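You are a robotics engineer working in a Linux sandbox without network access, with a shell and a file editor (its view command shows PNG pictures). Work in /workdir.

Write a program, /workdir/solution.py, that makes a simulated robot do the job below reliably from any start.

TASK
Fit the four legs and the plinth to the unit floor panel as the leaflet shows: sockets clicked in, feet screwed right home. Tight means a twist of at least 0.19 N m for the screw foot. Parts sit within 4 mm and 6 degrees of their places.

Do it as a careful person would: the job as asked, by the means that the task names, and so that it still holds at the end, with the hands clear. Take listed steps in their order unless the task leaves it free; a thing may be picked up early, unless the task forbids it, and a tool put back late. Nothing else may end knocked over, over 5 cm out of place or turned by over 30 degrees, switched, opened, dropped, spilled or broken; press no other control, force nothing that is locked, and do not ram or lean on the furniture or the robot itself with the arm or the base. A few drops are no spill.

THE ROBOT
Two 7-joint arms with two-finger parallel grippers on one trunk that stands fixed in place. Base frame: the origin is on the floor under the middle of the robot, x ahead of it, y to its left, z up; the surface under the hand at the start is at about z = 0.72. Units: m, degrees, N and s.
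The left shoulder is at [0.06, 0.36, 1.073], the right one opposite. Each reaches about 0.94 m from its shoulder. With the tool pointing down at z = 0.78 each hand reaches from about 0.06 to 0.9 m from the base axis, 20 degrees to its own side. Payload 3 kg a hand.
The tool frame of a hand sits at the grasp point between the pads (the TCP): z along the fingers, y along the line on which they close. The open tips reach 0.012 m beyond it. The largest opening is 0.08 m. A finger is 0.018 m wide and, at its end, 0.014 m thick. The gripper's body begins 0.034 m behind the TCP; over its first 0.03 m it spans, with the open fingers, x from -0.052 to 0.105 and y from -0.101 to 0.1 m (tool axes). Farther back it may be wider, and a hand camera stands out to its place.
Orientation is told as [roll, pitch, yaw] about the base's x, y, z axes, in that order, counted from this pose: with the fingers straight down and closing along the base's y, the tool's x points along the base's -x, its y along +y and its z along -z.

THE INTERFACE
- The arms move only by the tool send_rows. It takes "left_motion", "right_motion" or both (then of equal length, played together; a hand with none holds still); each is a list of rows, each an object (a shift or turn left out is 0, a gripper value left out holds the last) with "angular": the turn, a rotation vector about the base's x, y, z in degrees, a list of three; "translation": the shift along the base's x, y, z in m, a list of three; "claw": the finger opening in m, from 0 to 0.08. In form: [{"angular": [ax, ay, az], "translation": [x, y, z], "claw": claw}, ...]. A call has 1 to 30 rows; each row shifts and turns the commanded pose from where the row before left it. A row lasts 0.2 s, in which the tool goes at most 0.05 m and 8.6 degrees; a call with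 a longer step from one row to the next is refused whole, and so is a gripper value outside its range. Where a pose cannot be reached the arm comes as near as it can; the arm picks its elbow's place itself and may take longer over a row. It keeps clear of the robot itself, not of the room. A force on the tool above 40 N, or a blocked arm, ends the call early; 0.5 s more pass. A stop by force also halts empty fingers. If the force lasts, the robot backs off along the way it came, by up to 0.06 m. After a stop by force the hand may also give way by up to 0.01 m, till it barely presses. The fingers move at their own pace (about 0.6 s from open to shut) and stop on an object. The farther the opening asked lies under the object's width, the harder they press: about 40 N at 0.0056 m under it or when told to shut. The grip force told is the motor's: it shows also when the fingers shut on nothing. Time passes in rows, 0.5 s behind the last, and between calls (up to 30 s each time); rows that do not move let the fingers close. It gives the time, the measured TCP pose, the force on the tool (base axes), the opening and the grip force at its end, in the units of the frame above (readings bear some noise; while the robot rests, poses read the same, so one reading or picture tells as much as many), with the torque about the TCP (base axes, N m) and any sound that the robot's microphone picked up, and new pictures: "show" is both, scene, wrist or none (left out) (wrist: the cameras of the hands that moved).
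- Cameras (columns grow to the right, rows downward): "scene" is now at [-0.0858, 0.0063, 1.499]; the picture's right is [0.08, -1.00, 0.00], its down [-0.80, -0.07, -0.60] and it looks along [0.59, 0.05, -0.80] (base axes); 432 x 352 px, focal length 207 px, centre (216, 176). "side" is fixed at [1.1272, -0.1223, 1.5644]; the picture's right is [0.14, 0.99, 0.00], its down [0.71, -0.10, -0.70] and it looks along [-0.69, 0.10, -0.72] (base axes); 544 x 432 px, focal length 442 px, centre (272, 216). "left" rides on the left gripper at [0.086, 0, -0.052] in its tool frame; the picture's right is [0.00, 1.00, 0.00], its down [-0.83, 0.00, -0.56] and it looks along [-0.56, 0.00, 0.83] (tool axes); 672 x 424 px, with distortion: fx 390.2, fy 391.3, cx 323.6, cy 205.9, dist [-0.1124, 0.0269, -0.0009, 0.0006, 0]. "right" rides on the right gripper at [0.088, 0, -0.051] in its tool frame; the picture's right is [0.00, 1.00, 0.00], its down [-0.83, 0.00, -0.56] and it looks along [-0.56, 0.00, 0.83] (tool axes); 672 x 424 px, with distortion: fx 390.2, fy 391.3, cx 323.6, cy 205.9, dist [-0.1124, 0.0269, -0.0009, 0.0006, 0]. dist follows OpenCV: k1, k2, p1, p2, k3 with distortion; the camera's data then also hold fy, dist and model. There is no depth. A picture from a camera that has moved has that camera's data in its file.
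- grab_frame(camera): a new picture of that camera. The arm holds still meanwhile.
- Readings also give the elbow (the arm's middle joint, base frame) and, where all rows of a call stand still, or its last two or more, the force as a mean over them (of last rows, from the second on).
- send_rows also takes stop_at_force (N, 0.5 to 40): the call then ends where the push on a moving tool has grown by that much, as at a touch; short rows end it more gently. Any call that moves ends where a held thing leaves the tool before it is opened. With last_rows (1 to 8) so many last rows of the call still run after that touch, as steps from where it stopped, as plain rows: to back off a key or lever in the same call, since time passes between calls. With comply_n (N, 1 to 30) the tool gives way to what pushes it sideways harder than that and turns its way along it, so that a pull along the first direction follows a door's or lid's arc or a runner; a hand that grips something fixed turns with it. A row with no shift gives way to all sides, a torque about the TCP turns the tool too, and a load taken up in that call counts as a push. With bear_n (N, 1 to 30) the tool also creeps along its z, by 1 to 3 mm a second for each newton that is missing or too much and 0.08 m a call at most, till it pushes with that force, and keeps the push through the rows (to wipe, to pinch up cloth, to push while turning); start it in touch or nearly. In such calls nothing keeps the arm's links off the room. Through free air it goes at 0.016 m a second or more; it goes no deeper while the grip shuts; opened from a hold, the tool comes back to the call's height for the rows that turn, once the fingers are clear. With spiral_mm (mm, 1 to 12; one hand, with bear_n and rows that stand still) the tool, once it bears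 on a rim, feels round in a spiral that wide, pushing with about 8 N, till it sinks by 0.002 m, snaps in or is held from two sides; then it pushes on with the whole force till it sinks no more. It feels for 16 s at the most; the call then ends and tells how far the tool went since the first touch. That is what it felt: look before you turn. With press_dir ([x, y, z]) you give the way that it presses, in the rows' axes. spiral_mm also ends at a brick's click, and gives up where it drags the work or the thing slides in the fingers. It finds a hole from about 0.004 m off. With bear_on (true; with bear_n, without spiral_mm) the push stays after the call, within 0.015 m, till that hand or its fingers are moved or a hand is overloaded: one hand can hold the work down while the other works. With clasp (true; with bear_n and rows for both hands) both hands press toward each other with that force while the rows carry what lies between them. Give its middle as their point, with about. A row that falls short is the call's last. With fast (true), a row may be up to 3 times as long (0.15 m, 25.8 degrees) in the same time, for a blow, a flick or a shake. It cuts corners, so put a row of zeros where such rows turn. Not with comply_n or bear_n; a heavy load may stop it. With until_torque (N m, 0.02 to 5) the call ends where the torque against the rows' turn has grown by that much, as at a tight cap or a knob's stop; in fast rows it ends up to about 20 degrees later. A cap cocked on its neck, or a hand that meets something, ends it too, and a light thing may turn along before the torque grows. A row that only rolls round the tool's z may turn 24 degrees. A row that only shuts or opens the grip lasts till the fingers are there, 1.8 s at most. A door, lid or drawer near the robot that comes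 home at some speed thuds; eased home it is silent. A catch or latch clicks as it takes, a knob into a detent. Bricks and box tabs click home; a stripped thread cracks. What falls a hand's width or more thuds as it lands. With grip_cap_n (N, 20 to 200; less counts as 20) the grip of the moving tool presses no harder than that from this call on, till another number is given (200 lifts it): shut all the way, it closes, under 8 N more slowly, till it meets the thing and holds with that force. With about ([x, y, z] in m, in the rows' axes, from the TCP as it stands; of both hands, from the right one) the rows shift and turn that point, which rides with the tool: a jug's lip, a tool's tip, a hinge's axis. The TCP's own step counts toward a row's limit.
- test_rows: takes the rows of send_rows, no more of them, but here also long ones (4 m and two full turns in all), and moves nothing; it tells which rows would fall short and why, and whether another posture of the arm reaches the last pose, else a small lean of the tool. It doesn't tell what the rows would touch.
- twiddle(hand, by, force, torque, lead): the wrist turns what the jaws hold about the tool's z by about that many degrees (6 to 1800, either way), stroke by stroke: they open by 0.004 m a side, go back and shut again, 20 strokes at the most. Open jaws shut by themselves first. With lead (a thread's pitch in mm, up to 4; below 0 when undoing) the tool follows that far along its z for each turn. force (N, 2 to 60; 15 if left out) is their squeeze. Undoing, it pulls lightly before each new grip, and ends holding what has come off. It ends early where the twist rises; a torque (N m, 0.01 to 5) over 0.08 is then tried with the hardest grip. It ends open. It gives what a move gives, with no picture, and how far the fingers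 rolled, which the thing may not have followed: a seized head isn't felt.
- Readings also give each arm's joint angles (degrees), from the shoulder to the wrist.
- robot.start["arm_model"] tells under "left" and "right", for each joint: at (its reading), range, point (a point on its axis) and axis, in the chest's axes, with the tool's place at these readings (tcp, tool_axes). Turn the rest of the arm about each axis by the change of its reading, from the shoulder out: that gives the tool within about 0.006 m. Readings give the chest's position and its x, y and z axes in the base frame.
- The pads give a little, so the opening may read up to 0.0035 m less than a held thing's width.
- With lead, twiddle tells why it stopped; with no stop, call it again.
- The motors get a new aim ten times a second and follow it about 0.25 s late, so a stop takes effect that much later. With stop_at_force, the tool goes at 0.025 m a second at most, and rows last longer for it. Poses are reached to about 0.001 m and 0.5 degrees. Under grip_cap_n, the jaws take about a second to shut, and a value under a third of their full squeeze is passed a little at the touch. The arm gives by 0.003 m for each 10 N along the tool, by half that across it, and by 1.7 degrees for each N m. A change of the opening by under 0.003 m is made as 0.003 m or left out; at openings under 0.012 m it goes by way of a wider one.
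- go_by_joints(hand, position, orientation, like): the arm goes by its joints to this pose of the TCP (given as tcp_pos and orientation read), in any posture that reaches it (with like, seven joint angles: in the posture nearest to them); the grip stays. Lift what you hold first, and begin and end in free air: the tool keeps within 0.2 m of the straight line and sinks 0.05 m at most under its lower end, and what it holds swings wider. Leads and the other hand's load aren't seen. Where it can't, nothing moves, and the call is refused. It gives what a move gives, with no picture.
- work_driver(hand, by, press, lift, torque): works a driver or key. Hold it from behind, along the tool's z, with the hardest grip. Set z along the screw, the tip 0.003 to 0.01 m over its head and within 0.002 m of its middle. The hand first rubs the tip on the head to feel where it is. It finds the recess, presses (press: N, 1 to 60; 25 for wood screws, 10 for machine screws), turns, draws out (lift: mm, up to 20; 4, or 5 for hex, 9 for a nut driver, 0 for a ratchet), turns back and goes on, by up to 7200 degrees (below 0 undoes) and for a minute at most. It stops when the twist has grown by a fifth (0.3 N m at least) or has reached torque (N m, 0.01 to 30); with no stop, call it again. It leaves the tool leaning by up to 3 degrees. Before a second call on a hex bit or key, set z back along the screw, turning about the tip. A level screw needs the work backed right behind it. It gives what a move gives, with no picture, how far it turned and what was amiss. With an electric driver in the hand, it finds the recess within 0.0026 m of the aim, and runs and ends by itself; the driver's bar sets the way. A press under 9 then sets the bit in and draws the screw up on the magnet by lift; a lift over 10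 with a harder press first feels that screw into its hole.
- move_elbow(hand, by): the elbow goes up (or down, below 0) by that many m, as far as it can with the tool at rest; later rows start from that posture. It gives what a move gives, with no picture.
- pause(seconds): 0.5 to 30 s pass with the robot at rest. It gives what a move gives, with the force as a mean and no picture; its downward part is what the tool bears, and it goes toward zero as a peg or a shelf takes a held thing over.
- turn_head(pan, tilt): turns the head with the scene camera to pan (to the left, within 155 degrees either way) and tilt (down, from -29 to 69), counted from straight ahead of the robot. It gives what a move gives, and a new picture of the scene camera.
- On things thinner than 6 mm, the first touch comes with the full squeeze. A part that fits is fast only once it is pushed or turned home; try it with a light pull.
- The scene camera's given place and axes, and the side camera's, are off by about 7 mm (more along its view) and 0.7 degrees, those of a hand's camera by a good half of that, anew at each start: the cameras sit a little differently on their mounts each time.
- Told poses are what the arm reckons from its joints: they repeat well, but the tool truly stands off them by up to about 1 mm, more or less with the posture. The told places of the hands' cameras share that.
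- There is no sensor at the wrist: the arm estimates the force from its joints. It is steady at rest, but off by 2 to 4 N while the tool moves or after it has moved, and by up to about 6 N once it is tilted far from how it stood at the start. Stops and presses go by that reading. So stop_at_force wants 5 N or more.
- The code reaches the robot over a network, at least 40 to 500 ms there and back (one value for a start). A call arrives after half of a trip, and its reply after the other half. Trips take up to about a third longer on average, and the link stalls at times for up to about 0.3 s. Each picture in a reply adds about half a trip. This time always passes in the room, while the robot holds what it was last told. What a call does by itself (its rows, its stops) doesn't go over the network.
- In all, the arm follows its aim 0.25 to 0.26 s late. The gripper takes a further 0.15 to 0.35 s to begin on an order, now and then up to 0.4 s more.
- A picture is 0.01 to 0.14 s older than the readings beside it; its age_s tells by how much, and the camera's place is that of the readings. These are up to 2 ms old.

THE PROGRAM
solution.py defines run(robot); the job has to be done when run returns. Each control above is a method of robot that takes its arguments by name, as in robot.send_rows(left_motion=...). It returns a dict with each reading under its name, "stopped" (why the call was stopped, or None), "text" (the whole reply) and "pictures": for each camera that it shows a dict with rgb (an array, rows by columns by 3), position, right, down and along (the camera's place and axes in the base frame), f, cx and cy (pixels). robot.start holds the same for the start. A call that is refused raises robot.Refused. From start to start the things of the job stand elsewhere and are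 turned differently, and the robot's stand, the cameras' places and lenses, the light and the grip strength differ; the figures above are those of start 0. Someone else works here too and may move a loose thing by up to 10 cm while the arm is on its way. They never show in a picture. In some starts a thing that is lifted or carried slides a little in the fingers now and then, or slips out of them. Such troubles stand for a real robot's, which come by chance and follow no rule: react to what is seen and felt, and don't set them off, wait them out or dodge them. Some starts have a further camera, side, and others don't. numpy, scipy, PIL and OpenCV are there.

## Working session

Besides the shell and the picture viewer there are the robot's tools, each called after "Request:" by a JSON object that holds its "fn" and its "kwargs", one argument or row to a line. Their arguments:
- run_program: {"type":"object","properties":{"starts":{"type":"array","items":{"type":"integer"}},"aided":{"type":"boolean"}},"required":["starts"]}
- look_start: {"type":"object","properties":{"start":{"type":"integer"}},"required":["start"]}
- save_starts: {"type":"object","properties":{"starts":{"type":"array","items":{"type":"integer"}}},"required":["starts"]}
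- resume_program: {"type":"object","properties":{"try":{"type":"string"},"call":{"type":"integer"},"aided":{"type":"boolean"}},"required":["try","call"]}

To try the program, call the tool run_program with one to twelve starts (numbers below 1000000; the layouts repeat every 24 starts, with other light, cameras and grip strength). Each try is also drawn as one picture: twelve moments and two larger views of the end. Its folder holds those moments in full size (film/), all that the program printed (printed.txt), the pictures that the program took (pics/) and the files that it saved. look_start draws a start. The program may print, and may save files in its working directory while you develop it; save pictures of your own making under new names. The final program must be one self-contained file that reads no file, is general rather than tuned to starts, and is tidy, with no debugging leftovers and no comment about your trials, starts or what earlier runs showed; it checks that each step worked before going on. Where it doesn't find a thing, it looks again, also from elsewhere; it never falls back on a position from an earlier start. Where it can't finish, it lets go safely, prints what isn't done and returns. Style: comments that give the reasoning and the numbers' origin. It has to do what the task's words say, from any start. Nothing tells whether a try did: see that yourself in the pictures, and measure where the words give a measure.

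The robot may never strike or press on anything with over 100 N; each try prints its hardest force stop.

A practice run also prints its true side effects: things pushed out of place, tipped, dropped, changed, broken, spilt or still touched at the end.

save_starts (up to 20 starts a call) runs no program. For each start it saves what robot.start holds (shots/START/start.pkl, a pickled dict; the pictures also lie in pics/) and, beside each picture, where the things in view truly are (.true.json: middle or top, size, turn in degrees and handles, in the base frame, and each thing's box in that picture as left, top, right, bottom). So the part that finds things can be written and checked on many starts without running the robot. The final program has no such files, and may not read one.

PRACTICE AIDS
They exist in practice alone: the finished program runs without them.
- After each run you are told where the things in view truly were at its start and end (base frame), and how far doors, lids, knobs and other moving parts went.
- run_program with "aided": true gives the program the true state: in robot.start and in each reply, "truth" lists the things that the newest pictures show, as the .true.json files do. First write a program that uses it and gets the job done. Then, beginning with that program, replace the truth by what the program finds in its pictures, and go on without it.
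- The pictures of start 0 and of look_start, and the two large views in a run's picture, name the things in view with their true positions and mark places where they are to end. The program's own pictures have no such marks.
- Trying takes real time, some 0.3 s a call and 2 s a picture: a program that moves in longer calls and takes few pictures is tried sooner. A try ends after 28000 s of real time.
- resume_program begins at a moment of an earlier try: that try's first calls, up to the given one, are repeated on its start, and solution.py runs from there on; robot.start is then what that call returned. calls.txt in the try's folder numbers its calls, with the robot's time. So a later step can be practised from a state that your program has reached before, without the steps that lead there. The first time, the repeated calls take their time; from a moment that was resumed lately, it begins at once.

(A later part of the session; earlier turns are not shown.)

```bash
cd /workdir; cat dev/p3_models.py dev/p4a_seeing.py
```

```text
# ----------------------------------------------------------------- models
# All figures are mm, measured on the parts themselves.  A part's frame has z
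# up as it is fitted, and its origin under its middle.  The bench frame is the
# panel's: origin in the middle of its top, the front (blue) edge toward -y.

def socket_shape():
    solids = [box(-37.7, 37.7, -28, 28, 12, 17, 2)] + collar(19.85, 14.5, 17, 41.3)
    for side in (-1, 1):
        solids.append(cylinder(4.4, 0.5, 12, x=26 * side, sides=12))
        solids.append(plate([(19.85 * side, 17), (26.7 * side, 17), (19.85 * side, 31)], 0, -1.5, 1.5))
    return Shape(solids)


def plinth_shape():
    """The board, with a slotted channel on its +y face for each clip's tab."""
    solids = [box(-148, 148, -8, 8, 0, 138)]
    for x in (-82, 82):
        solids.append(box(x - 17.2, x + 17.2, 8, 11.2, 29, 52))
        for side in (-1, 1):
            solids.append(box(x + 13.8 * side, x + 17.2 * side, 8, 19, 29, 52))
            solids.append(box(x + 5.9 * side, x + 17.2 * side, 16.2, 19, 29, 52))
    return Shape(solids, spacing=4 * MM)


SHAPES = {
    "socket": socket_shape(),
    "tube": Shape([box(-13.8, 13.8, -13.8, 13.8, 0, 45), cylinder(13.5, 45, 112)], [(10.6, 112, 0, 0)]),
    "clip": Shape(collar(18.8, 14.55, 0, 20) + [box(18.8, 34.8, -4, 4, 1.2, 18.8),
                                                box(34.8, 37.7, -12.1, 12.1, 1.7, 18.3)]),
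    "foot": Shape([turned([(7.6, 0), (9.6, 2), (9.6, 28.2)]), cylinder(16.5, 28.2, 40),
                   turned([(27.8, 40), (27.8, 49), (26.8, 50)], sides=32)]),
    "plinth": plinth_shape(),
    # The leaflet leans on a stand; the origin is the middle of its lower edge.
    "leaflet": Shape([plate([(0, 0), (193, 0), (145, 265), (140, 265)], 1, -210, 210)], spacing=8 * MM),
}
# Turns of a part about its own frame after which it looks and fits the same.
SYMMETRIES = {
    "socket": [turn(Z, a) for a in (0, 180)],
    "tube": [turn(Z, a) for a in range(0, 360, 90)],
    "clip": [np.eye(4), shift(z=20 * MM) @ turn(X, 180)],
    "foot": [turn(Z, a) for a in range(0, 360, 30)],
    "plinth": [np.eye(4)],
}
COUNTS = {"socket": 4, "tube": 4, "clip": 2, "foot": 4, "plinth": 1}

# The legs, far ones first so that the arms never reach over finished work; the front pair leads.
LEGS = [shift(x * MM, y * MM) for y in (-155, 185) for x in (82, -82)]
HOLES = np.vstack([carry(leg, [(-26 * MM, 0, 0), (26 * MM, 0, 0)]) for leg in LEGS])
# Where the parts belong.  A socket's flange lies on the panel, a tube stands on the flange,
# a clip lies on the socket's collar, a foot's hub on the tube, and the plinth on the panel.
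PLACES = {
    "socket": [leg @ shift(z=-12 * MM) for leg in LEGS],
    "tube": [leg @ shift(z=5 * MM) for leg in LEGS],
    "clip": [leg @ shift(z=30 * MM) @ turn(Z, -90) for leg in LEGS[:2]],
    "foot": [leg @ shift(z=89 * MM) for leg in LEGS],
    "plinth": [shift(y=-205.2 * MM)],
}
# How far above its place a part stands once it is let in: on its pegs' barbs, or at the start of its thread.
STANDS = {"socket": 6 * MM, "tube": 0.0, "clip": 0.0, "foot": 9 * MM, "plinth": 0.0}
# The slots of the racks beside the panel: the first places to look.
SLOTS = {
    "socket": [shift(x * MM, y * MM, -16 * MM) for x in (-95, 15) for y in (295, 390)],
    "tube": [shift(x * MM, -285 * MM, -18 * MM) for x in (-90, -15, 60, 135)],
    "clip": [],
    "foot": [shift(x * MM, -362 * MM, -16 * MM) for x in (-115, -33, 49, 131)],
    "plinth": [shift(15 * MM, -444.5 * MM, -18 * MM)],
}
PANEL_TOP = 0.753   # the table's 0.72 m, the jig's board and the panel; the calibration refines it
TABLE = -33 * MM    # the table top in the bench frame


def jig_shape():
    """The table, the board with its three racks, the panel, and the stops of panel and plinth."""
    solids = [box(-215, 900, -800, 512, -70, -33), box(-165, 175, -470, 450, -33, -18),
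              box(-132, 132, -230, 230, -18, 0), box(-140, 60, 260, 425, -18, -4),
              box(-113, 158, -308, -262, -18, -6), box(-137, 155, -382, -342, -18, 12)]
    for sx, sy in itertools.product((-1, 1), repeat=2):
        solids += [box(132 * sx, 145 * sx, 186 * sy, 227 * sy, -18, -9),
                   box(100 * sx, 132 * sx, 230 * sy, 243 * sy, -18, -9),
                   box(15 + 110 * sx, 15 + 133 * sx, -444 + 9 * sy, -444 + 23 * sy, -18, 2)]
    return Shape(solids, spacing=0.1)


JIG = jig_shape()
PANEL = Shape([box(-132, 132, -230, 230, -18, 0)], [(5, 0, x, y) for x, y, _ in HOLES / MM], spacing=8 * MM)
# Until they are seen: wherever the leaflet may stand, and the tallest parts at either end of the board.
UNSEEN = Shape([plate([(190, -33), (450, -33), (450, 235), (330, 235)], 1, -330, 330),
                box(-190, 190, -480, -245, -33, 122), box(-190, 190, 245, 510, -33, 35)], spacing=0.1)


@functools.cache
def finger_shape(opening):
    """Both fingers in the tool frame, this many mm apart: the pad, and the shank that bends outward."""
    solids = []
    for side in (-1, 1):
        for outline in ([(0, -8), (14, -8), (14, 12), (0, 12)], [(5, -8), (14, -8), (26, -25), (12, -25)],
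                        [(8, -25), (27, -25), (27, -35), (8, -35)]):
            solids.append(plate([(side * (opening / 2 + y), z) for y, z in outline], 0, -9, 9))
    return Shape(solids, spacing=5 * MM)


def fingers(pose, opening):
    return Body(finger_shape(round(opening / MM)), pose)


# The rest of the hand in the tool frame: body, counterweight, camera, its stalk, and the last link
# with its bulge.
HAND = Shape([box(-19, 19, -102, 102, -107, -34), box(-52, -19, -17, 17, -78, -40),
              plate([(98, -45), (76, -59), (88, -79), (110, -63)], 1, -14, 14),
              plate([(19, -96), (84, -64), (88, -74), (19, -106)], 1, -7, 7),
              cylinder(48, -280, -100, sides=12), box(-36, 36, -92, 92, -175, -108)], spacing=8 * MM)
FOREARM_RADIUS = 0.06


class Part(Body):
    def __init__(self, kind, pose):
        super().__init__(SHAPES[kind], pose)
        self.kind = kind
        self.place = None       # once it is fitted: where, in the bench frame
        self.doubts = 0         # how often a close look has failed to make it out


class Scene:
    """What the program knows of the bench."""

    def __init__(self):
        self.bench = None
        self.fixtures = []
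        self.parts = []
        self.arms = []
        self.last_seen = {}     # for each kind, the pose from which a part last went missing

    def forget(self, part):
        self.parts.remove(part)
        self.last_seen[part.kind] = part.pose

    def bodies(self, but=()):
        return [body for body in self.fixtures + self.parts if body not in but]

    def loose(self, kind=None):
        return [part for part in self.parts if part.place is None and kind in (None, part.kind)]

    def fitted(self, place):
        return next((part for part in self.parts if part.place is place), None)

    def missing(self, kind):
        return COUNTS[kind] - sum(part.kind == kind for part in self.parts)


# ---------------------------------------------------------- finding parts

# What each material looks like, as (none, full, full, none) bounds on three measures: brightness against
# the picture's light surfaces, warmth (log of red over blue) and greenness.  Wood is about (0.7, 0.3, 0.05),
# the table (0.6, 0.05, 0.15), the floor (0.45, 0.05, 0) and the panel (1, 0, 0).
ANY = (-9, -8, 8, 9)
BLACK = ((-9, -8, 0.22, 0.52), (-9, -8, 0.5, 0.8), (-9, -8, 0.07, 0.14))
LOOKS = {
    "socket": BLACK,
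    "tube": BLACK,
    "clip": (ANY, (0.55, 1.0, 8, 9), (-0.6, -0.35, 8, 9)),
    "foot": ((0.12, 0.35, 0.8, 1.0), (-0.5, -0.3, 0.0, 0.25), (-0.15, -0.08, 0.04, 0.11)),
    "plinth": ((0.1, 0.25, 8, 9), (-0.5, -0.3, 0.15, 0.3), (-0.15, -0.08, 0.04, 0.11)),
    "leaflet": ((0.3, 0.6, 8, 9), (-0.5, -0.3, 0.15, 0.3), (-0.15, -0.08, 0.05, 0.12)),
}


def likeness(view, kind):
    """How much each pixel looks like the kind of thing, from 0 to 1; NaN behind the hand's own fingers."""
    if kind not in view.likenesses:
        behind = view.draw(view.fingers)
        shanks = view.colours[(cv2.erode(behind, np.ones((13, 13))) > 0) & (view.colours.max(2) < 250)]
        shanks = shanks[shanks.sum(1) >= np.median(shanks.sum(1))]
        # The fingers are neutral grey, so they show the camera's colour cast.
        colours = cv2.GaussianBlur(view.colours, (0, 0), 1) / np.median(unit(shanks), 0)
        colours /= np.percentile(colours[..., 1], 90)
        red, green, blue = np.log(colours + 0.06).transpose(2, 0, 1)
        measures = colours.mean(2), red - blue, green - (red + blue) / 2
        like = np.prod([np.interp(measure, bounds, (0, 1, 1, 0)) for measure, bounds in zip(measures, LOOKS[kind])], 0)
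        like[cv2.dilate(behind, np.ones((7, 7))) > 0] = np.nan
        like[[0, -1]] = like[:, [0, -1]] = np.nan
        view.likenesses[kind] = like.astype(np.float32)
    return view.likenesses[kind]


def contrast(part, poses, views, reach):
    """For each pose, how much more like the part the pictures are just inside its outline than just outside."""
    points, outward = part.shape.outlines
    total = np.zeros(len(poses))
    for view in views:
        eyes = np.einsum("nij,ni->nj", poses[:, :3, :3], view.eye - poses[:, :3, 3]) - part.shape.centre
        nearest = np.argmax(eyes @ DIRECTIONS.T, 1)
        # The step inward stays within the thinnest walls, which are 4 mm.
        probes = np.hstack([points[nearest] - min(reach, 3 * MM) * outward[nearest],
                            points[nearest] + reach * outward[nearest]])
        pixels = view.project(probes @ poses[:, :3, :3].transpose(0, 2, 1) + poses[:, None, :3, 3])
        inside, outside = np.hsplit(sample(likeness(view, part.kind), pixels), 2)
        total += np.nan_to_num(inside - outside).mean(1)
    return total / len(views)


def climb(part, poses, views, freedom, frame, keep):
    """Improves the most promising poses by ever smaller random steps; returns them, best first."""
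    random = np.random.default_rng(0)
    axes = np.kron(np.eye(2), frame[:3, :3])
    for scale in np.geomspace(1, 0.12, 9):
        reach = max(1.5 * MM, scale * max(freedom[:3]))
        steps = (random.normal(size=(len(poses), 14, 6)) * scale * in_radians(freedom)) @ axes.T
        steps[:, 0] = 0
        tried = twist(np.repeat(poses, 14, 0), steps.reshape(-1, 6), part.shape.centre)
        scores = contrast(part, tried, views, reach).reshape(-1, 14)
        order = np.argsort(-scores.max(1))[:max(keep, int(len(poses) * 0.65))]
        poses = tried.reshape(-1, 14, 4, 4)[order, scores[order].argmax(1)]
    return poses[:keep]


def in_radians(freedom):
    return np.r_[freedom[:3], np.radians(freedom[3:])]


def visible_edges(body, view, blockers):
    """The numbers of the body's edge points that the picture shows."""
    shape, eye = body.shape, carry(inverse(body.pose), view.eye)
    facing = shape.facing(eye)
    shown = np.flatnonzero((facing == 1) | (facing == 2) & shape.sharp)
    shown = shown[view.shows(view.project(carry(body.pose, shape.points[shown])), 8)]
    shown = shown[~shape.hides(shape.points[shown] + 0.3 * MM * unit(eye - shape.points[shown]), eye)]
    for blocker in [view.fingers, *blockers]:
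        shown = shown[~blocker.hides(carry(body.pose, shape.points[shown]), view.eye)]
    return shown


def edge_offsets(view, pixels, normals, reach):
    """How many pixels along each normal the picture's nearest clear edge lies, and how clear it is (0 to 1)."""
    steps = np.arange(-reach - 1, reach + 1.01, 0.5)
    line = pixels[:, None] + steps[:, None] * normals[:, None]
    along = normals[:, None, ::-1] * (1.5, -1.5)
    profile = sum(sample(view.colours, line + side * along) for side in (-1, 0, 1)) / 3
    slope = np.linalg.norm(profile[:, 2:] - profile[:, :-2], axis=2)
    rows, steps = np.arange(len(pixels)), steps[1:-1]
    peaks = (slope[:, 1:-1] >= slope[:, :-2]) & (slope[:, 1:-1] >= slope[:, 2:])
    # Black on black shows faintly, so an edge is judged against the brightness round it.
    clearness = np.tanh(slope[:, 1:-1] / (8 + 0.1 * profile[:, 2:-2].mean(2))) ** 2 * peaks
    best = np.argmax(clearness * np.exp(-(steps[1:-1] / reach) ** 2), 1)
    before, top, after = (slope[rows, best + k] for k in range(3))
    between = 0.25 * (before - after) / np.minimum(before - 2 * top + after, -1e-6)
    return steps[best + 1] + np.clip(between, -0.25, 0.25), clearness[rows, best]


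def refine(body, views, blockers, freedom, frame=np.eye(4), reaches=(4, 3, 2, 2)):
    """Draws the body's edges onto those in the pictures.  Returns the share of its edges that are borne out.

    freedom is how far it may be expected to move: three shifts and three turns along the frame's axes.
    """
    axes = np.kron(np.eye(2), frame[:3, :3]) * in_radians(freedom)
    shown = [(view, visible_edges(body, view, blockers)) for view in views]
    shown = [(view, numbers) for view, numbers in shown if len(numbers)]
    if sum(len(numbers) for _, numbers in shown) < 12:
        return 0.0
    moved = np.zeros(6)
    for reach in reaches:
        rows = []
        for view, numbers in shown:
            points = carry(body.pose, body.shape.points[numbers])
            pixels = view.project(points)
            rates = np.stack([view.project(points + 0.1 * MM * axis) - pixels for axis in np.eye(3)], 1) / (0.1 * MM)
            tangents = np.einsum("ni,nij->nj", body.shape.tangents[numbers] @ body.pose[:3, :3].T, rates)
            normals = unit(tangents)[:, ::-1] * (-1, 1)
            pull = np.einsum("nij,nj->ni", rates, normals)
            rows.append(np.c_[np.c_[pull, np.cross(points - body.centre, pull)] @ axes,
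                              np.transpose(edge_offsets(view, pixels, normals, reach))])
        slopes, offsets, clearness = np.split(np.vstack(rows), (6, 7), 1)
        step = np.zeros(6)
        for _ in range(5):
            # Neighbouring edge points err alike, so each counts as a third of a measurement to one pixel.
            weighted = slopes * clearness / 3 / (1 + ((offsets - slopes @ step[:, None]) / (reach / 3)) ** 2)
            step = np.linalg.solve(weighted.T @ slopes + np.eye(6), weighted.T @ offsets[:, 0] - moved)
        moved += step
        body.pose = twist(body.pose, axes @ step, body.shape.centre)
    return float(np.mean(clearness * np.exp(-((offsets - slopes @ step[:, None]) / 1.2) ** 2)))


def filling(part, views, blockers):
    """How much the pictures look like the part where they should show it."""
    values = []
    for view in views:
        points = carry(part.pose, part.shape.filling)
        for blocker in blockers:
            points = points[~blocker.hides(points, view.eye)]
        if len(points):
            values.extend(sample(likeness(view, part.kind), view.project(points)[None])[0])
    return float(np.nanmean(values)) if np.isfinite(values).sum() > 10 else np.nan


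def showing(views, point):
    """The pictures that have the point in plain view."""
    return [view for view in views
            if view.shows(view.project(point), 25) and not view.fingers.hides(point[None], view.eye)[0]]


def in_sight(part, views, blockers):
    """The pictures in which over a third of the part ought to show."""
    points = carry(part.pose, part.shape.filling)
    return [view for view in showing(views, part.centre)
            if np.any([blocker.hides(points, view.eye) for blocker in blockers], 0).mean() < 2 / 3]


LOOSE = (5 * MM, 5 * MM, 5 * MM, 12, 12, 12)
SNUG = (2 * MM, 2 * MM, 2 * MM, 3, 3, 3)
CONVINCING = 0.33   # a right fit bears out over half of its edges and is filled; a chance one comes to about 0.2


def quality(part, views, blockers, freedom=SNUG, frame=np.eye(4)):
    """Refines the part's pose, and rates the fit from 0 to 1."""
    return refine(part, views, blockers, freedom, frame) * np.nan_to_num(filling(part, views, blockers))


def best_fit(part, poses, views, blockers, freedom=LOOSE, frame=np.eye(4), keep=3):
    """Moves the part to the best fit near any of the poses, and returns the fit's quality."""
    fits = []
    for pose in climb(part, np.array(poses), views, freedom, frame, keep):
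        part.pose = pose
        fits.append((quality(part, views, blockers, freedom, frame), part.pose))
    rating, part.pose = max(fits, key=lambda fit: fit[0])
    return rating


def search(kind, middle, views, blockers):
    """The best fit of a part that lies any way up about the point, as (quality, part)."""
    fits, random = [], np.random.default_rng(0)
    for _ in range(5):
        part, poses = Part(kind, np.eye(4)), np.tile(np.eye(4), (2500, 1, 1))
        poses[:, :3, :3] = Rotation.random(len(poses), random).as_matrix()
        poses[:, :3, 3] = random.normal(middle, 7 * MM * bool(fits)) - poses[:, :3, :3] @ part.shape.filling.mean(0)
        promising = np.argsort(-contrast(part, poses, views, 6 * MM))[:60]
        rating = best_fit(part, poses[promising], views, blockers, keep=6)
        fits.append((polish(part, views, blockers) if rating > CONVINCING / 2 else rating, part))
        # A middling fit may be a false minimum, so the search starts afresh a little to the side.
        if not CONVINCING / 2 < max(rating for rating, _ in fits) < 0.6:
            break
    return max(fits, key=lambda fit: fit[0])


def polish(part, views, blockers):
    """Gets a fit out of a false minimum, such as a tube slid along itself, by starting again all round it."""
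    offers = [part.pose @ shift(z=step * MM) for step in (0, -16, -8, 8, 16)]
    offers += [part.pose @ turn(Z, degrees) for degrees in (45, 90, 180, 270)]
    offers += [twist(part.pose, np.r_[0, 0, 0, radians * axis], part.shape.centre)
               for radians in (-0.2, 0.2, np.pi) for axis in part.pose[:3, :3].T]
    fits = []
    for part.pose in offers:
        fits.append((quality(part, views, blockers, LOOSE), part.pose))
    part.pose = max(fits, key=lambda fit: fit[0])[1]
    return quality(part, views, blockers)


def unexplained(kind, views, scene):
    """Middles of the lumps of space that look like the kind in all pictures and are no known thing; largest first."""
    cell = 6 * MM
    grid = np.stack(np.mgrid[-0.21:0.42:cell, -0.62:0.51:cell, TABLE + 4 * MM:0.11:cell], -1)
    points = carry(scene.bench, grid.reshape(-1, 3)).astype(np.float32)
    seen, total = np.zeros((2, len(points)))
    for view in views:
        like = likeness(view, kind).copy()
        for part in scene.parts:
            like[cv2.dilate(view.draw(part), np.ones((5, 5))) > 0] = np.nan
        values = sample(like, view.project(points).reshape(len(grid), -1, 2)).ravel()
        seen += np.isfinite(values)
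        total += np.nan_to_num(values)
    solid = np.flatnonzero((seen >= 2) & (total > 0.7 * seen))
    for body in scene.bodies():
        solid = solid[body.shape.distance(carry(inverse(body.pose), points[solid])) > 2 * MM]
    # Space that few pictures vouch for may be a chance line-up of different things.
    points, weights = points[solid], (total[solid] - 1) ** 2
    while len(points) >= 15:
        tree = cKDTree(points)
        some = points[::max(1, len(points) // 2000)]
        middle = some[np.argmax([weights[near].sum() for near in tree.query_ball_point(some, 15 * MM)])]
        for _ in range(4):
            near = tree.query_ball_point(middle, SHAPES[kind].radius)
            middle = np.average(points[near], 0, weights[near])
        yield middle
        points, weights = np.delete(points, near, 0), np.delete(weights, near)


def has_room(part, scene):
    """Whether a part can lie where it seems to.

    The models of racks and tubes lack their holes, and up to a sixth of a part may stand in those.
    """
    points = carry(part.pose, part.shape.filling)
    sunk = np.any([body.shape.distance(carry(inverse(body.pose), points)) < -2 * MM * (body in scene.fixtures)
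                   for body in scene.bodies()], 0)
    others = [other for other in scene.parts if (part.kind, other.kind) != ("foot", "tube")]
    return sunk.mean() < 0.25 and all(part.clearance(other) > -4 * MM for other in others)


def take_stock(scene, views):
    """Brings the scene's loose parts up to date with new pictures."""
    def accept(rating, part):
        if rating > CONVINCING and has_room(part, scene):
            scene.parts.append(part)

    for part in scene.loose():
        witnesses = in_sight(part, views, scene.bodies([part]))
        if len(witnesses) >= 2:
            scene.forget(part)
            rating = quality(part, witnesses, scene.bodies())
            if part.kind != "plinth" and CONVINCING < rating and (part.doubts or rating < 0.5):
                rival = search(part.kind, carry(part.pose, part.shape.filling.mean(0)), witnesses, scene.bodies())
                if rival[0] > rating:
                    rating, part.pose = rival[0], rival[1].pose
            accept(rating, part)
    for kind in ("plinth", "tube", "socket", "foot", "clip"):
        # A part that went missing while it was being fitted may well have landed in its place.
        places = [shift(z=STANDS[kind]) @ place for place in PLACES[kind]
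                  if kind in scene.last_seen and not scene.fitted(place)]
        for part in (Part(kind, scene.bench @ spot) for spot in SLOTS[kind] + places):
            if scene.missing(kind) and len(showing(views, part.centre)) >= 2:
                accept(quality(part, showing(views, part.centre), scene.bodies()), part)
    if scene.missing("plinth"):
        accept(*find_upright(scene, "plinth", views, scene.last_seen.get("plinth", scene.bench @ SLOTS["plinth"][0])))
    for kind in ("clip", "socket", "tube", "foot"):
        for middle in itertools.islice(unexplained(kind, views, scene), 8 if scene.missing(kind) else 0):
            if len(showing(views, middle)) >= 2:
                accept(*search(kind, middle, showing(views, middle), scene.bodies()))
            if not scene.missing(kind):
                break


def find_upright(scene, kind, views, middle):
    """The best fit, as (quality, thing), of a big thing that stands within 0.1 m and 25 degrees of a pose."""
    thing = Part(kind, middle)
    steps = np.random.default_rng(0).uniform(-1, 1, (1500, 6)) * in_radians((0.1, 0.1, 0, 0, 0, 25))
    poses = twist(np.tile(middle, (len(steps), 1, 1)), steps, thing.shape.centre)
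    promising = np.argsort(-contrast(thing, poses, views, 15 * MM))[:20]
    return best_fit(thing, poses[promising], views, scene.bodies(), (15 * MM, 15 * MM, 5 * MM, 0, 0, 4)), thing
```

```bash
cd /workdir; cat dev/p4b_bench.py dev/p5_kin.py dev/p6_arm.py
```

```text
# ------------------------------------------------- the panel and the cameras

def find_panel(view):
    """The panel's rough pose, from the scene picture laid flat and matched to a sketch of the jig."""
    cell = 6 * MM
    xs, ys = np.arange(-0.3, 1.5, cell), np.arange(-0.9, 1.0, cell)
    plan = np.stack(np.meshgrid(xs, ys, [PANEL_TOP], indexing="ij"), -1)[:, :, 0]
    flat = sample(view.colours, view.project(plan))
    reach = np.arange(-80, 81) * cell
    around = np.stack(np.meshgrid(reach, reach, [0.0], indexing="ij"), -1)[:, :, 0]
    matches = []
    for yaw in range(-90, 90, 3):
        x, y, _ = np.abs(carry(turn(Z, -yaw), around) / MM).transpose(2, 0, 1)
        # White panel on a wooden board on a green table; the racks' ends are left out.
        sketch = np.select([((x < 132) & (y < 230))[..., None], (x < 170)[..., None]],
                           [(1.0, 1.0, 1.0), (0.9, 0.8, 0.6)], (0.55, 0.68, 0.5)).astype(np.float32)
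        counts = ((x < 205) & (y < 275)).astype(np.float32)
        match = np.nan_to_num(cv2.matchTemplate(flat, sketch, cv2.TM_CCOEFF_NORMED, mask=counts), posinf=0, neginf=0)
        i, j = np.unravel_index(match.argmax(), match.shape)
        matches.append((match[i, j], yaw, plan[i + 80, j + 80]))
    quality, yaw, middle = max(matches, key=lambda match: match[0])
    if quality < 0.5:
        return None

    def stripe(pose):
        """The bluest line along the edge that the pose takes for the front."""
        band = np.stack(np.meshgrid(np.arange(-100, 101, 5), np.arange(-250, -200, 3), [0]), -1)[:, :, 0] * MM
        colours = sample(view.colours, view.project(carry(pose, band)))
        return (colours[..., 2] - colours[..., 0]).mean(1).max()

    return max((at(middle, turn(Z, yaw + half)) for half in (0, 180)), key=stripe)


def dark_spots(view):
    """The middles of small, round, dark spots on a bright ground."""
    grey = view.colours[..., 2]
    ground = cv2.morphologyEx(cv2.GaussianBlur(grey, (0, 0), 1), cv2.MORPH_CLOSE, np.ones((31, 31), np.uint8))
    depth = 1 - grey / np.maximum(ground, 1)
    labels, _ = ndimage.label((depth > 0.25) & (ground > 0.6 * np.percentile(grey, 95)))
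    spots = []
    for label, (rows, columns) in enumerate(ndimage.find_objects(labels), 1):
        height, width = rows.stop - rows.start, columns.stop - columns.start
        area = np.sum(labels[rows, columns] == label)
        if not (25 < area < 600 and area > 0.6 * width * height and max(width, height) < 2 * min(width, height)):
            continue
        # Counting only up to a shallow depth keeps a lit wall of the hole from pulling the middle aside.
        weights = np.clip((depth - 0.12) / 0.25, 0, 1) * cv2.dilate(np.uint8(labels == label), np.ones((5, 5)))
        spots.append(ndimage.center_of_mass(weights)[::-1])
    spots = np.reshape(spots, (-1, 2))
    return spots[view.shows(spots, 12)]


def pair_up(expected, spots, slack):
    """Rows of (hole, spot), under the common shift of up to slack pixels that pairs the most of them."""
    apart = spots[None] - expected[:, None]
    best, best_worth = np.zeros((0, 2), int), 1.0
    for common in apart[np.linalg.norm(apart, axis=2) < slack]:
        pairs = np.argwhere(np.linalg.norm(apart - common, axis=2) < 3 + slack / 5)
        worth = len(pairs) - np.linalg.norm(common) / slack
        if worth > best_worth:
            best, best_worth = pairs, worth
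    return best


def calibrate(views, bench):
    """How a hand camera sits on its mount, and where the panel is: whatever best explains the holes seen."""
    spots = [dark_spots(view) for view in views]

    def unpack(values):
        return twist(np.eye(4), values[:6], np.zeros(3)), twist(bench, np.insert(values[6:], 3, (0, 0)), np.zeros(3))

    def expected(values):
        mount, panel = unpack(values)
        return [view.project(carry(panel, HOLES), view.told @ mount) for view in views]

    def misses(values, pairings):
        return np.concatenate([(holes[pairs[:, 0]] - seen[pairs[:, 1]]).ravel()
                               for holes, seen, pairs in zip(expected(values), spots, pairings)])

    values = np.zeros(10)
    for slack in (60, 8):
        pairings = [pair_up(holes, seen, slack) for holes, seen in zip(expected(values), spots)]
        if sum(len(pairs) >= 3 for pairs in pairings) < 5:
            return None
        fit = least_squares(misses, values, args=(pairings,), loss="cauchy", f_scale=slack / 12, x_scale=MM)
        values = fit.x
    return unpack(values) if np.median(np.abs(fit.fun)) < 1 else None


# ------------------------------------------------------------- kinematics

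def spin(axis, radians, vectors):
    """The vectors turned about one axis, each by its own angle."""
    along = (vectors @ axis)[..., None] * axis
    return (along + np.cos(radians)[..., None] * (vectors - along)
            + np.sin(radians)[..., None] * np.cross(axis, vectors))


def swing(axis, start, end):
    """The angle about the axis that takes start to end."""
    return np.arctan2(np.cross(start, end) @ axis, np.sum(start * end, -1) - (start @ axis) * (end @ axis))


def two_swings(outer, inner, start, end):
    """Both pairs of angles that take start to end, about inner and then about outer.

    The two axes meet at a right angle.  The pairs lie along a new first axis; NaN where there is none.
    """
    a, b = end @ outer, start @ inner
    rest = np.sum(start * start, -1) - a * a - b * b
    across = np.multiply.outer([1, -1], np.sqrt(np.where(rest > -1e-9, np.abs(rest), np.nan)))
    between = a[..., None] * outer + b[..., None] * inner + across[..., None] * np.cross(outer, inner)
    return swing(outer, between, end), swing(inner, start, between)


class Kinematics:
    """One arm, from the robot's own model of its joints.

    Joints 1 to 3 meet at the shoulder and joints 5 and 6 at the wrist, so for a
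    chosen joint 7 the six others follow in closed form.
    """

    def __init__(self, start, hand):
        model = start["arm_model"][hand]
        chest = shift(*start["chest position"])
        chest[:3, :3] = np.transpose(start["chest axes"])
        self.zero = np.array(model["at"], float)
        self.low, self.high = np.transpose(model["range"])
        self.points = carry(chest, model["point"])
        self.axes = unit(np.array(model["axis"]) @ chest[:3, :3].T)
        self.tool = shift(*model["tcp"])
        self.tool[:3, :3] = Rotation.from_matrix(np.transpose(model["tool_axes"])).as_matrix()
        self.tool = chest @ self.tool
        self.shoulder, self.elbow, self.wrist = self.points[[1, 3, 5]]
        # The forearm passes the wrist on one side of joint 6; a mirrored arm has its axes reversed.
        bulge = 0.07 * self.axes[5] * np.sign(self.axes[4] @ (self.wrist - self.elbow))
        line = np.linspace(self.elbow, self.wrist, 7)
        self.balls = np.vstack([line, line[4:] + np.outer((0.7, 0.9, 1), bulge)])

    def link(self, joints, count=7):
        """How the link behind the first count joints has moved from the model's posture."""
        moved = np.eye(4)
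        for point, axis, change in list(zip(self.points, self.axes, joints - self.zero))[:count]:
            step = turn(axis, change)
            moved = moved @ at(point - step[:3, :3] @ point, step)
        return moved

    def tool_pose(self, joints):
        return self.link(joints) @ self.tool

    def forearm(self, joints):
        """The middles of balls that enclose the forearm, from the elbow to the wrist."""
        return carry(self.link(joints, 5), self.balls)

    def postures(self, pose, margin=4.0):
        """Joint angles, one row each, that reach the pose with margin degrees left at every joint."""
        w = self.axes
        last = np.radians(np.arange(self.low[6], self.high[6], 3.0) - self.zero[6])
        motion = pose @ inverse(self.tool)
        # The shoulder as the wrist sees it, which joints 1 to 3 do not change.
        seen = spin(w[6], last, carry(inverse(motion), self.shoulder) - self.points[6]) + self.points[6] - self.wrist
        upper, lower = self.shoulder - self.elbow, self.wrist - self.elbow
        a, b = np.linalg.norm(upper), np.linalg.norm(lower)
        cosine = (a * a + b * b - np.sum(seen * seen, 1)) / (2 * a * b)
        last, seen, cosine = (v[np.abs(cosine) < 1] for v in (last, seen, cosine))
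        opening = swing(w[3], upper, lower)
        bend = np.sign(opening) * np.arccos(cosine) - opening
        fifth, sixth = two_swings(w[4], w[5], seen, spin(w[3], -bend, upper) - lower)

        def by_shoulder(vector):
            for axis, radians in ((w[3], bend), (w[4], fifth), (w[5], sixth), (w[6], last)):
                vector = spin(axis, -radians, vector)
            return vector @ motion[:3, :3].T

        first, second = two_swings(w[0], w[1], w[2], by_shoulder(w[2]))
        third = swing(w[2], w[1], spin(w[1], -second, spin(w[0], -first, by_shoulder(w[1]))))
        changes = np.stack(np.broadcast_arrays(first, second, third, bend, fifth, sixth, last), -1)
        joints = (np.degrees(changes).reshape(-1, 7) + self.zero - self.low) % 360 + self.low
        return joints[np.all((joints > self.low + margin) & (joints < self.high - margin), 1)]


# ------------------------------------------------------------------- arms

ROW = 0.2           # s
BRISK = 0.10        # m/s, away from things
GENTLE = 0.025      # m/s; the arm stops 0.25 s late and yields 3.3 N/mm, so a touch gains about 20 N at most
CREEP = 0.006       # m/s, for the last millimetres of a fit
SPARE = 20 * MM     # the room that a move by joints leaves round everything


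def awkwardness(joints, kinematics):
    """Low for postures with the elbow up, the forearm untwisted and all joints far from their stops."""
    room = np.minimum(joints - kinematics.low, kinematics.high - joints)
    return (joints[..., 2] / 70) ** 2 + (joints[..., 4] / 110) ** 2 + np.sum(np.maximum(0, 1 - room / 30) ** 2, -1)


class Arm:
    """One arm with its hand and camera: its readings, its moves, and the part that it holds."""

    def __init__(self, robot, hand, scene):
        self.robot, self.hand, self.scene = robot, hand, scene
        self.kinematics = Kinematics(robot.start, hand)
        self.load = self.hold = None        # the part in the fingers, and its pose in the tool frame
        self.width = 0.0                    # the opening with which it was taken
        self.clicked = False                # whether it has been heard to snap in
        self.note(robot.start)
        self.camera = inverse(self.pose) @ View(robot.start["pictures"][hand]).told
        self.mount = np.eye(4)
        self.bench = None                   # the panel's pose by this arm's own reckoning
        # Beside its own shoulder and well above the bench, the hand is out of the other's way and of sight.
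        shoulder = self.kinematics.shoulder
        self.side = np.sign(shoulder[1])
        self.rest = at(shoulder + (0.29, 0.17 * self.side, 0.03), tool_axes())

    def note(self, reply):
        self.pose = at(reply[f"{self.hand}_tcp_pos"], tool_axes(*reply[f"{self.hand}_orientation"]))
        self.joints = np.array(reply[f"{self.hand}_joint angles"], float)
        self.opening = reply[f"{self.hand}_grip_width"]
        self.torque = np.array(reply[f"{self.hand}_torque"], float)
        if self.load:
            self.clicked |= "heard: snap" in reply["text"]
            self.load.pose = self.pose @ self.hold
        return reply

    # -- what is possible

    def posture(self, pose, like=None):
        """The easiest joint angles for a pose, or those nearest to like; None if it is out of reach."""
        options = self.kinematics.postures(pose)
        if not len(options):
            return None
        cost = awkwardness(options, self.kinematics)
        if like is not None:
            nearest = options[np.argmin(0.05 * cost + np.sum(((options - like) / 60) ** 2, 1))]
            return nearest if np.abs(nearest - like).max() < 60 else None
        options = options[np.argsort(cost + np.sum(((options - self.joints) / 400) ** 2, 1))]
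        # The first one that leaves the forearm enough room; failing that, the one that leaves it most.
        best, most = None, -np.inf
        while len(options) and most < SPARE / 2:
            room = self.forearm_room(options[0], self.scene.bodies([self.load]))
            if room > most:
                best, most = options[0], room
            options = options[np.abs(options - options[0]).max(1) > 10]
        return best

    def forearm_room(self, joints, others):
        balls = self.kinematics.forearm(joints)
        return min((other.distance(balls, FOREARM_RADIUS + AMPLE) - FOREARM_RADIUS for other in others), default=AMPLE)

    def clearance(self, pose, joints, opening, others, load=()):
        """The narrowest gap between this arm, with any bodies that it carries, and the other bodies."""
        own = [Body(HAND, pose), fingers(pose, opening), *load]
        return min(self.forearm_room(joints, others), *(body.clearance(other) for body in own for other in others))

    def room_at(self, joints):
        """The clearance in a posture, with the fingers, their load and the other hand as they are now."""
        pose = self.kinematics.tool_pose(joints)
        others = self.scene.bodies([self.load]) + [Body(HAND, arm.pose) for arm in self.scene.arms if arm is not self]
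        load = [Body(self.load.shape, pose @ self.hold)] if self.load else []
        return self.clearance(pose, joints, self.opening, others, load)

    def sweep_is_free(self, start, end, margin):
        """Whether all joints may turn evenly from one posture to the other."""
        steps = np.linspace(start, end, 2 + int(np.abs(end - start).sum() / 6))
        path = np.array([self.kinematics.tool_pose(joints)[:3, 3] for joints in steps])
        # Only the bench is modelled, so the hand may swing wide only where it is well above table height.
        wide = np.linalg.norm(path - np.linspace(path[0], path[-1], len(path)), axis=1)
        if np.any(wide > 0.17 + np.maximum(0, path[:, 2] - PANEL_TOP - 0.15)):
            return False
        if path[:, 2].min() < min(path[0, 2], path[-1, 2]) - 0.04:
            return False
        return all(self.room_at(joints) >= margin for joints in steps[1:-1])

    def route(self, goal):
        """A free way to a posture, as a list of postures: straight, or else over ever higher points; or None."""
        def raised(joints):
            pose = self.kinematics.tool_pose(joints)
            inward = unit((self.kinematics.shoulder - pose[:3, 3]) * (1, 1, 0))
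            tries = ((self.posture(shift(*(rise * Z + back * inward)) @ pose, joints) for back in (0, 0.6 * rise))
                     for rise in (0.04, 0.09, 0.16))
            return [[]] + [[found] for pair in tries for found in [q for q in pair if q is not None][:1]]

        def middles():
            halfway = (self.joints + goal) / 2
            yield from raised(halfway)
            low, high = self.kinematics.low + 10, self.kinematics.high - 10
            for joints in np.clip(np.random.default_rng(0).normal(halfway, 30, (150, 7)), low, high):
                x, y, z = self.kinematics.tool_pose(joints)[:3, 3]
                if x > 0.3 and abs(y) < 0.6 and 0.2 < z - PANEL_TOP < 0.5:
                    yield [joints]

        margin = min(SPARE, 0.7 * self.room_at(self.joints), 0.7 * self.room_at(goal))
        free = functools.cache(lambda a, b: self.sweep_is_free(np.array(a), np.array(b), margin))
        ends = sorted(itertools.product(enumerate(raised(self.joints)), enumerate(raised(goal))),
                      key=lambda pair: pair[0][0] + pair[1][0])
        for middle in middles():
            for (_, up), (_, down) in ends:
                route = [tuple(joints) for joints in [self.joints] + up + middle + down + [goal]]
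                if all(free(*leg) for leg in itertools.pairwise(route)):
                    return np.array(route[1:])
        return None

    # -- moving

    def travel(self, pose, joints):
        """Goes through free air to a pose, in the given posture."""
        route = self.route(joints)
        if route is None:
            raise Setback(f"the {self.hand} hand finds no free way")
        self.follow(route, pose)

    def follow(self, route, pose):
        for via in route[:-1]:
            self.swing_to(self.kinematics.tool_pose(via), via)
        self.swing_to(pose, route[-1])

    def swing_to(self, pose, joints, splits=3):
        """Turns all joints evenly.  What the robot would not do in one go is done in halves, and at last by rows."""
        halfway = (self.joints + joints) / 2
        middle = self.kinematics.tool_pose(halfway)
        # The robot keeps the tool within 0.2 m of the straight line.
        if np.linalg.norm((middle - (self.pose + pose) / 2)[:3, 3]) < 0.15:
            orientation = Rotation.from_matrix((pose @ inverse(tool_axes()))[:3, :3]).as_euler("xyz", degrees=True)
            with contextlib.suppress(self.robot.Refused):
                self.check(self.note(self.robot.go_by_joints(hand=self.hand, position=pose[:3, 3].tolist(),
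                                                             orientation=orientation.tolist(), like=joints.tolist())))
                return
        if splits:
            self.swing_to(middle, halfway, splits - 1)
            self.swing_to(pose, joints, splits - 1)
        else:
            self.check(self.glide(pose, BRISK))

    def check(self, reply):
        self.check_load()
        if reply["stopped"]:
            raise Setback(f"the {self.hand} hand was stopped: {reply['stopped']}")

    def send(self, rows, **options):
        for first in range(0, len(rows), 30):
            reply = self.note(self.robot.send_rows(**{f"{self.hand}_motion": rows[first:first + 30]}, **options))
            if reply["stopped"]:
                break
        return reply

    def glide(self, pose, speed, **options):
        """Goes straight to a pose.  Counting from the measured pose takes up what the arm lagged before."""
        distance, degrees = gap(self.pose, pose)
        count = 1 + int(max(distance / (speed * ROW), degrees / 5))
        row = {"translation": ((pose - self.pose)[:3, 3] / count).tolist(),
               "angular": (turn_between(self.pose, pose) / count).tolist()}
        return self.send([row] * count, **options)

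    def feel(self, pose, speed=GENTLE, force=10):
        """Goes straight toward a pose, but stops at a touch.  Returns whether it got there."""
        stopped = self.glide(pose, speed, stop_at_force=force)["stopped"]
        self.check_load()
        return not stopped

    def home_in(self, pose, way, stages):
        """Comes to a pose along a way, in stages that end so many mm short of it.

        The joints lag by about a millimetre, against their motion.  Each stage takes up the lag of the
        one before, and as no joint turns back, it then stays taken up.
        """
        return all(self.feel(shift(*(-short * MM * way)) @ pose, force=8) for short in stages)

    def claw(self, opening, **options):
        return self.send([{"claw": float(np.clip(opening, 0, 0.08))}], **options)

    def check_load(self):
        if self.load and self.opening < self.width - 5 * MM:
            raise Setback(f"the {self.load.kind} slipped in the {self.hand} hand")

    def park(self):
        if gap(self.pose, self.rest)[0] > 0.02:
            self.travel(self.rest, self.posture(self.rest))

    # -- looking

    def picture(self):
        view = View(self.robot.grab_frame(camera=self.hand)["pictures"][self.hand], self.mount)
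        view.fingers = fingers(view.told @ inverse(self.camera), self.opening)
        return view

    def look(self, target, distance, roll, pitch, yaw):
        """A picture with the target in its middle, or None if the hand cannot get there.

        The yaw counts from the line from the shoulder to the target.  Where that is too far, the hand
        leans outward along that line, which brings the wrist nearer.
        """
        outward = target - self.kinematics.shoulder
        bearing = turn(Z, np.degrees(np.arctan2(outward[1], outward[0])))
        for lean in (0, 10, 20, 30, -15):
            axes = bearing @ turn(Y, -lean) @ tool_axes(roll, pitch, yaw)
            pose = at(target - carry(axes @ self.camera @ self.mount, distance * Z), axes)
            joints = self.posture(pose)
            route = self.route(joints) if joints is not None and self.room_at(joints) >= SPARE else None
            if route is not None:
                self.follow(route, pose)
                return self.picture()
        return None
```

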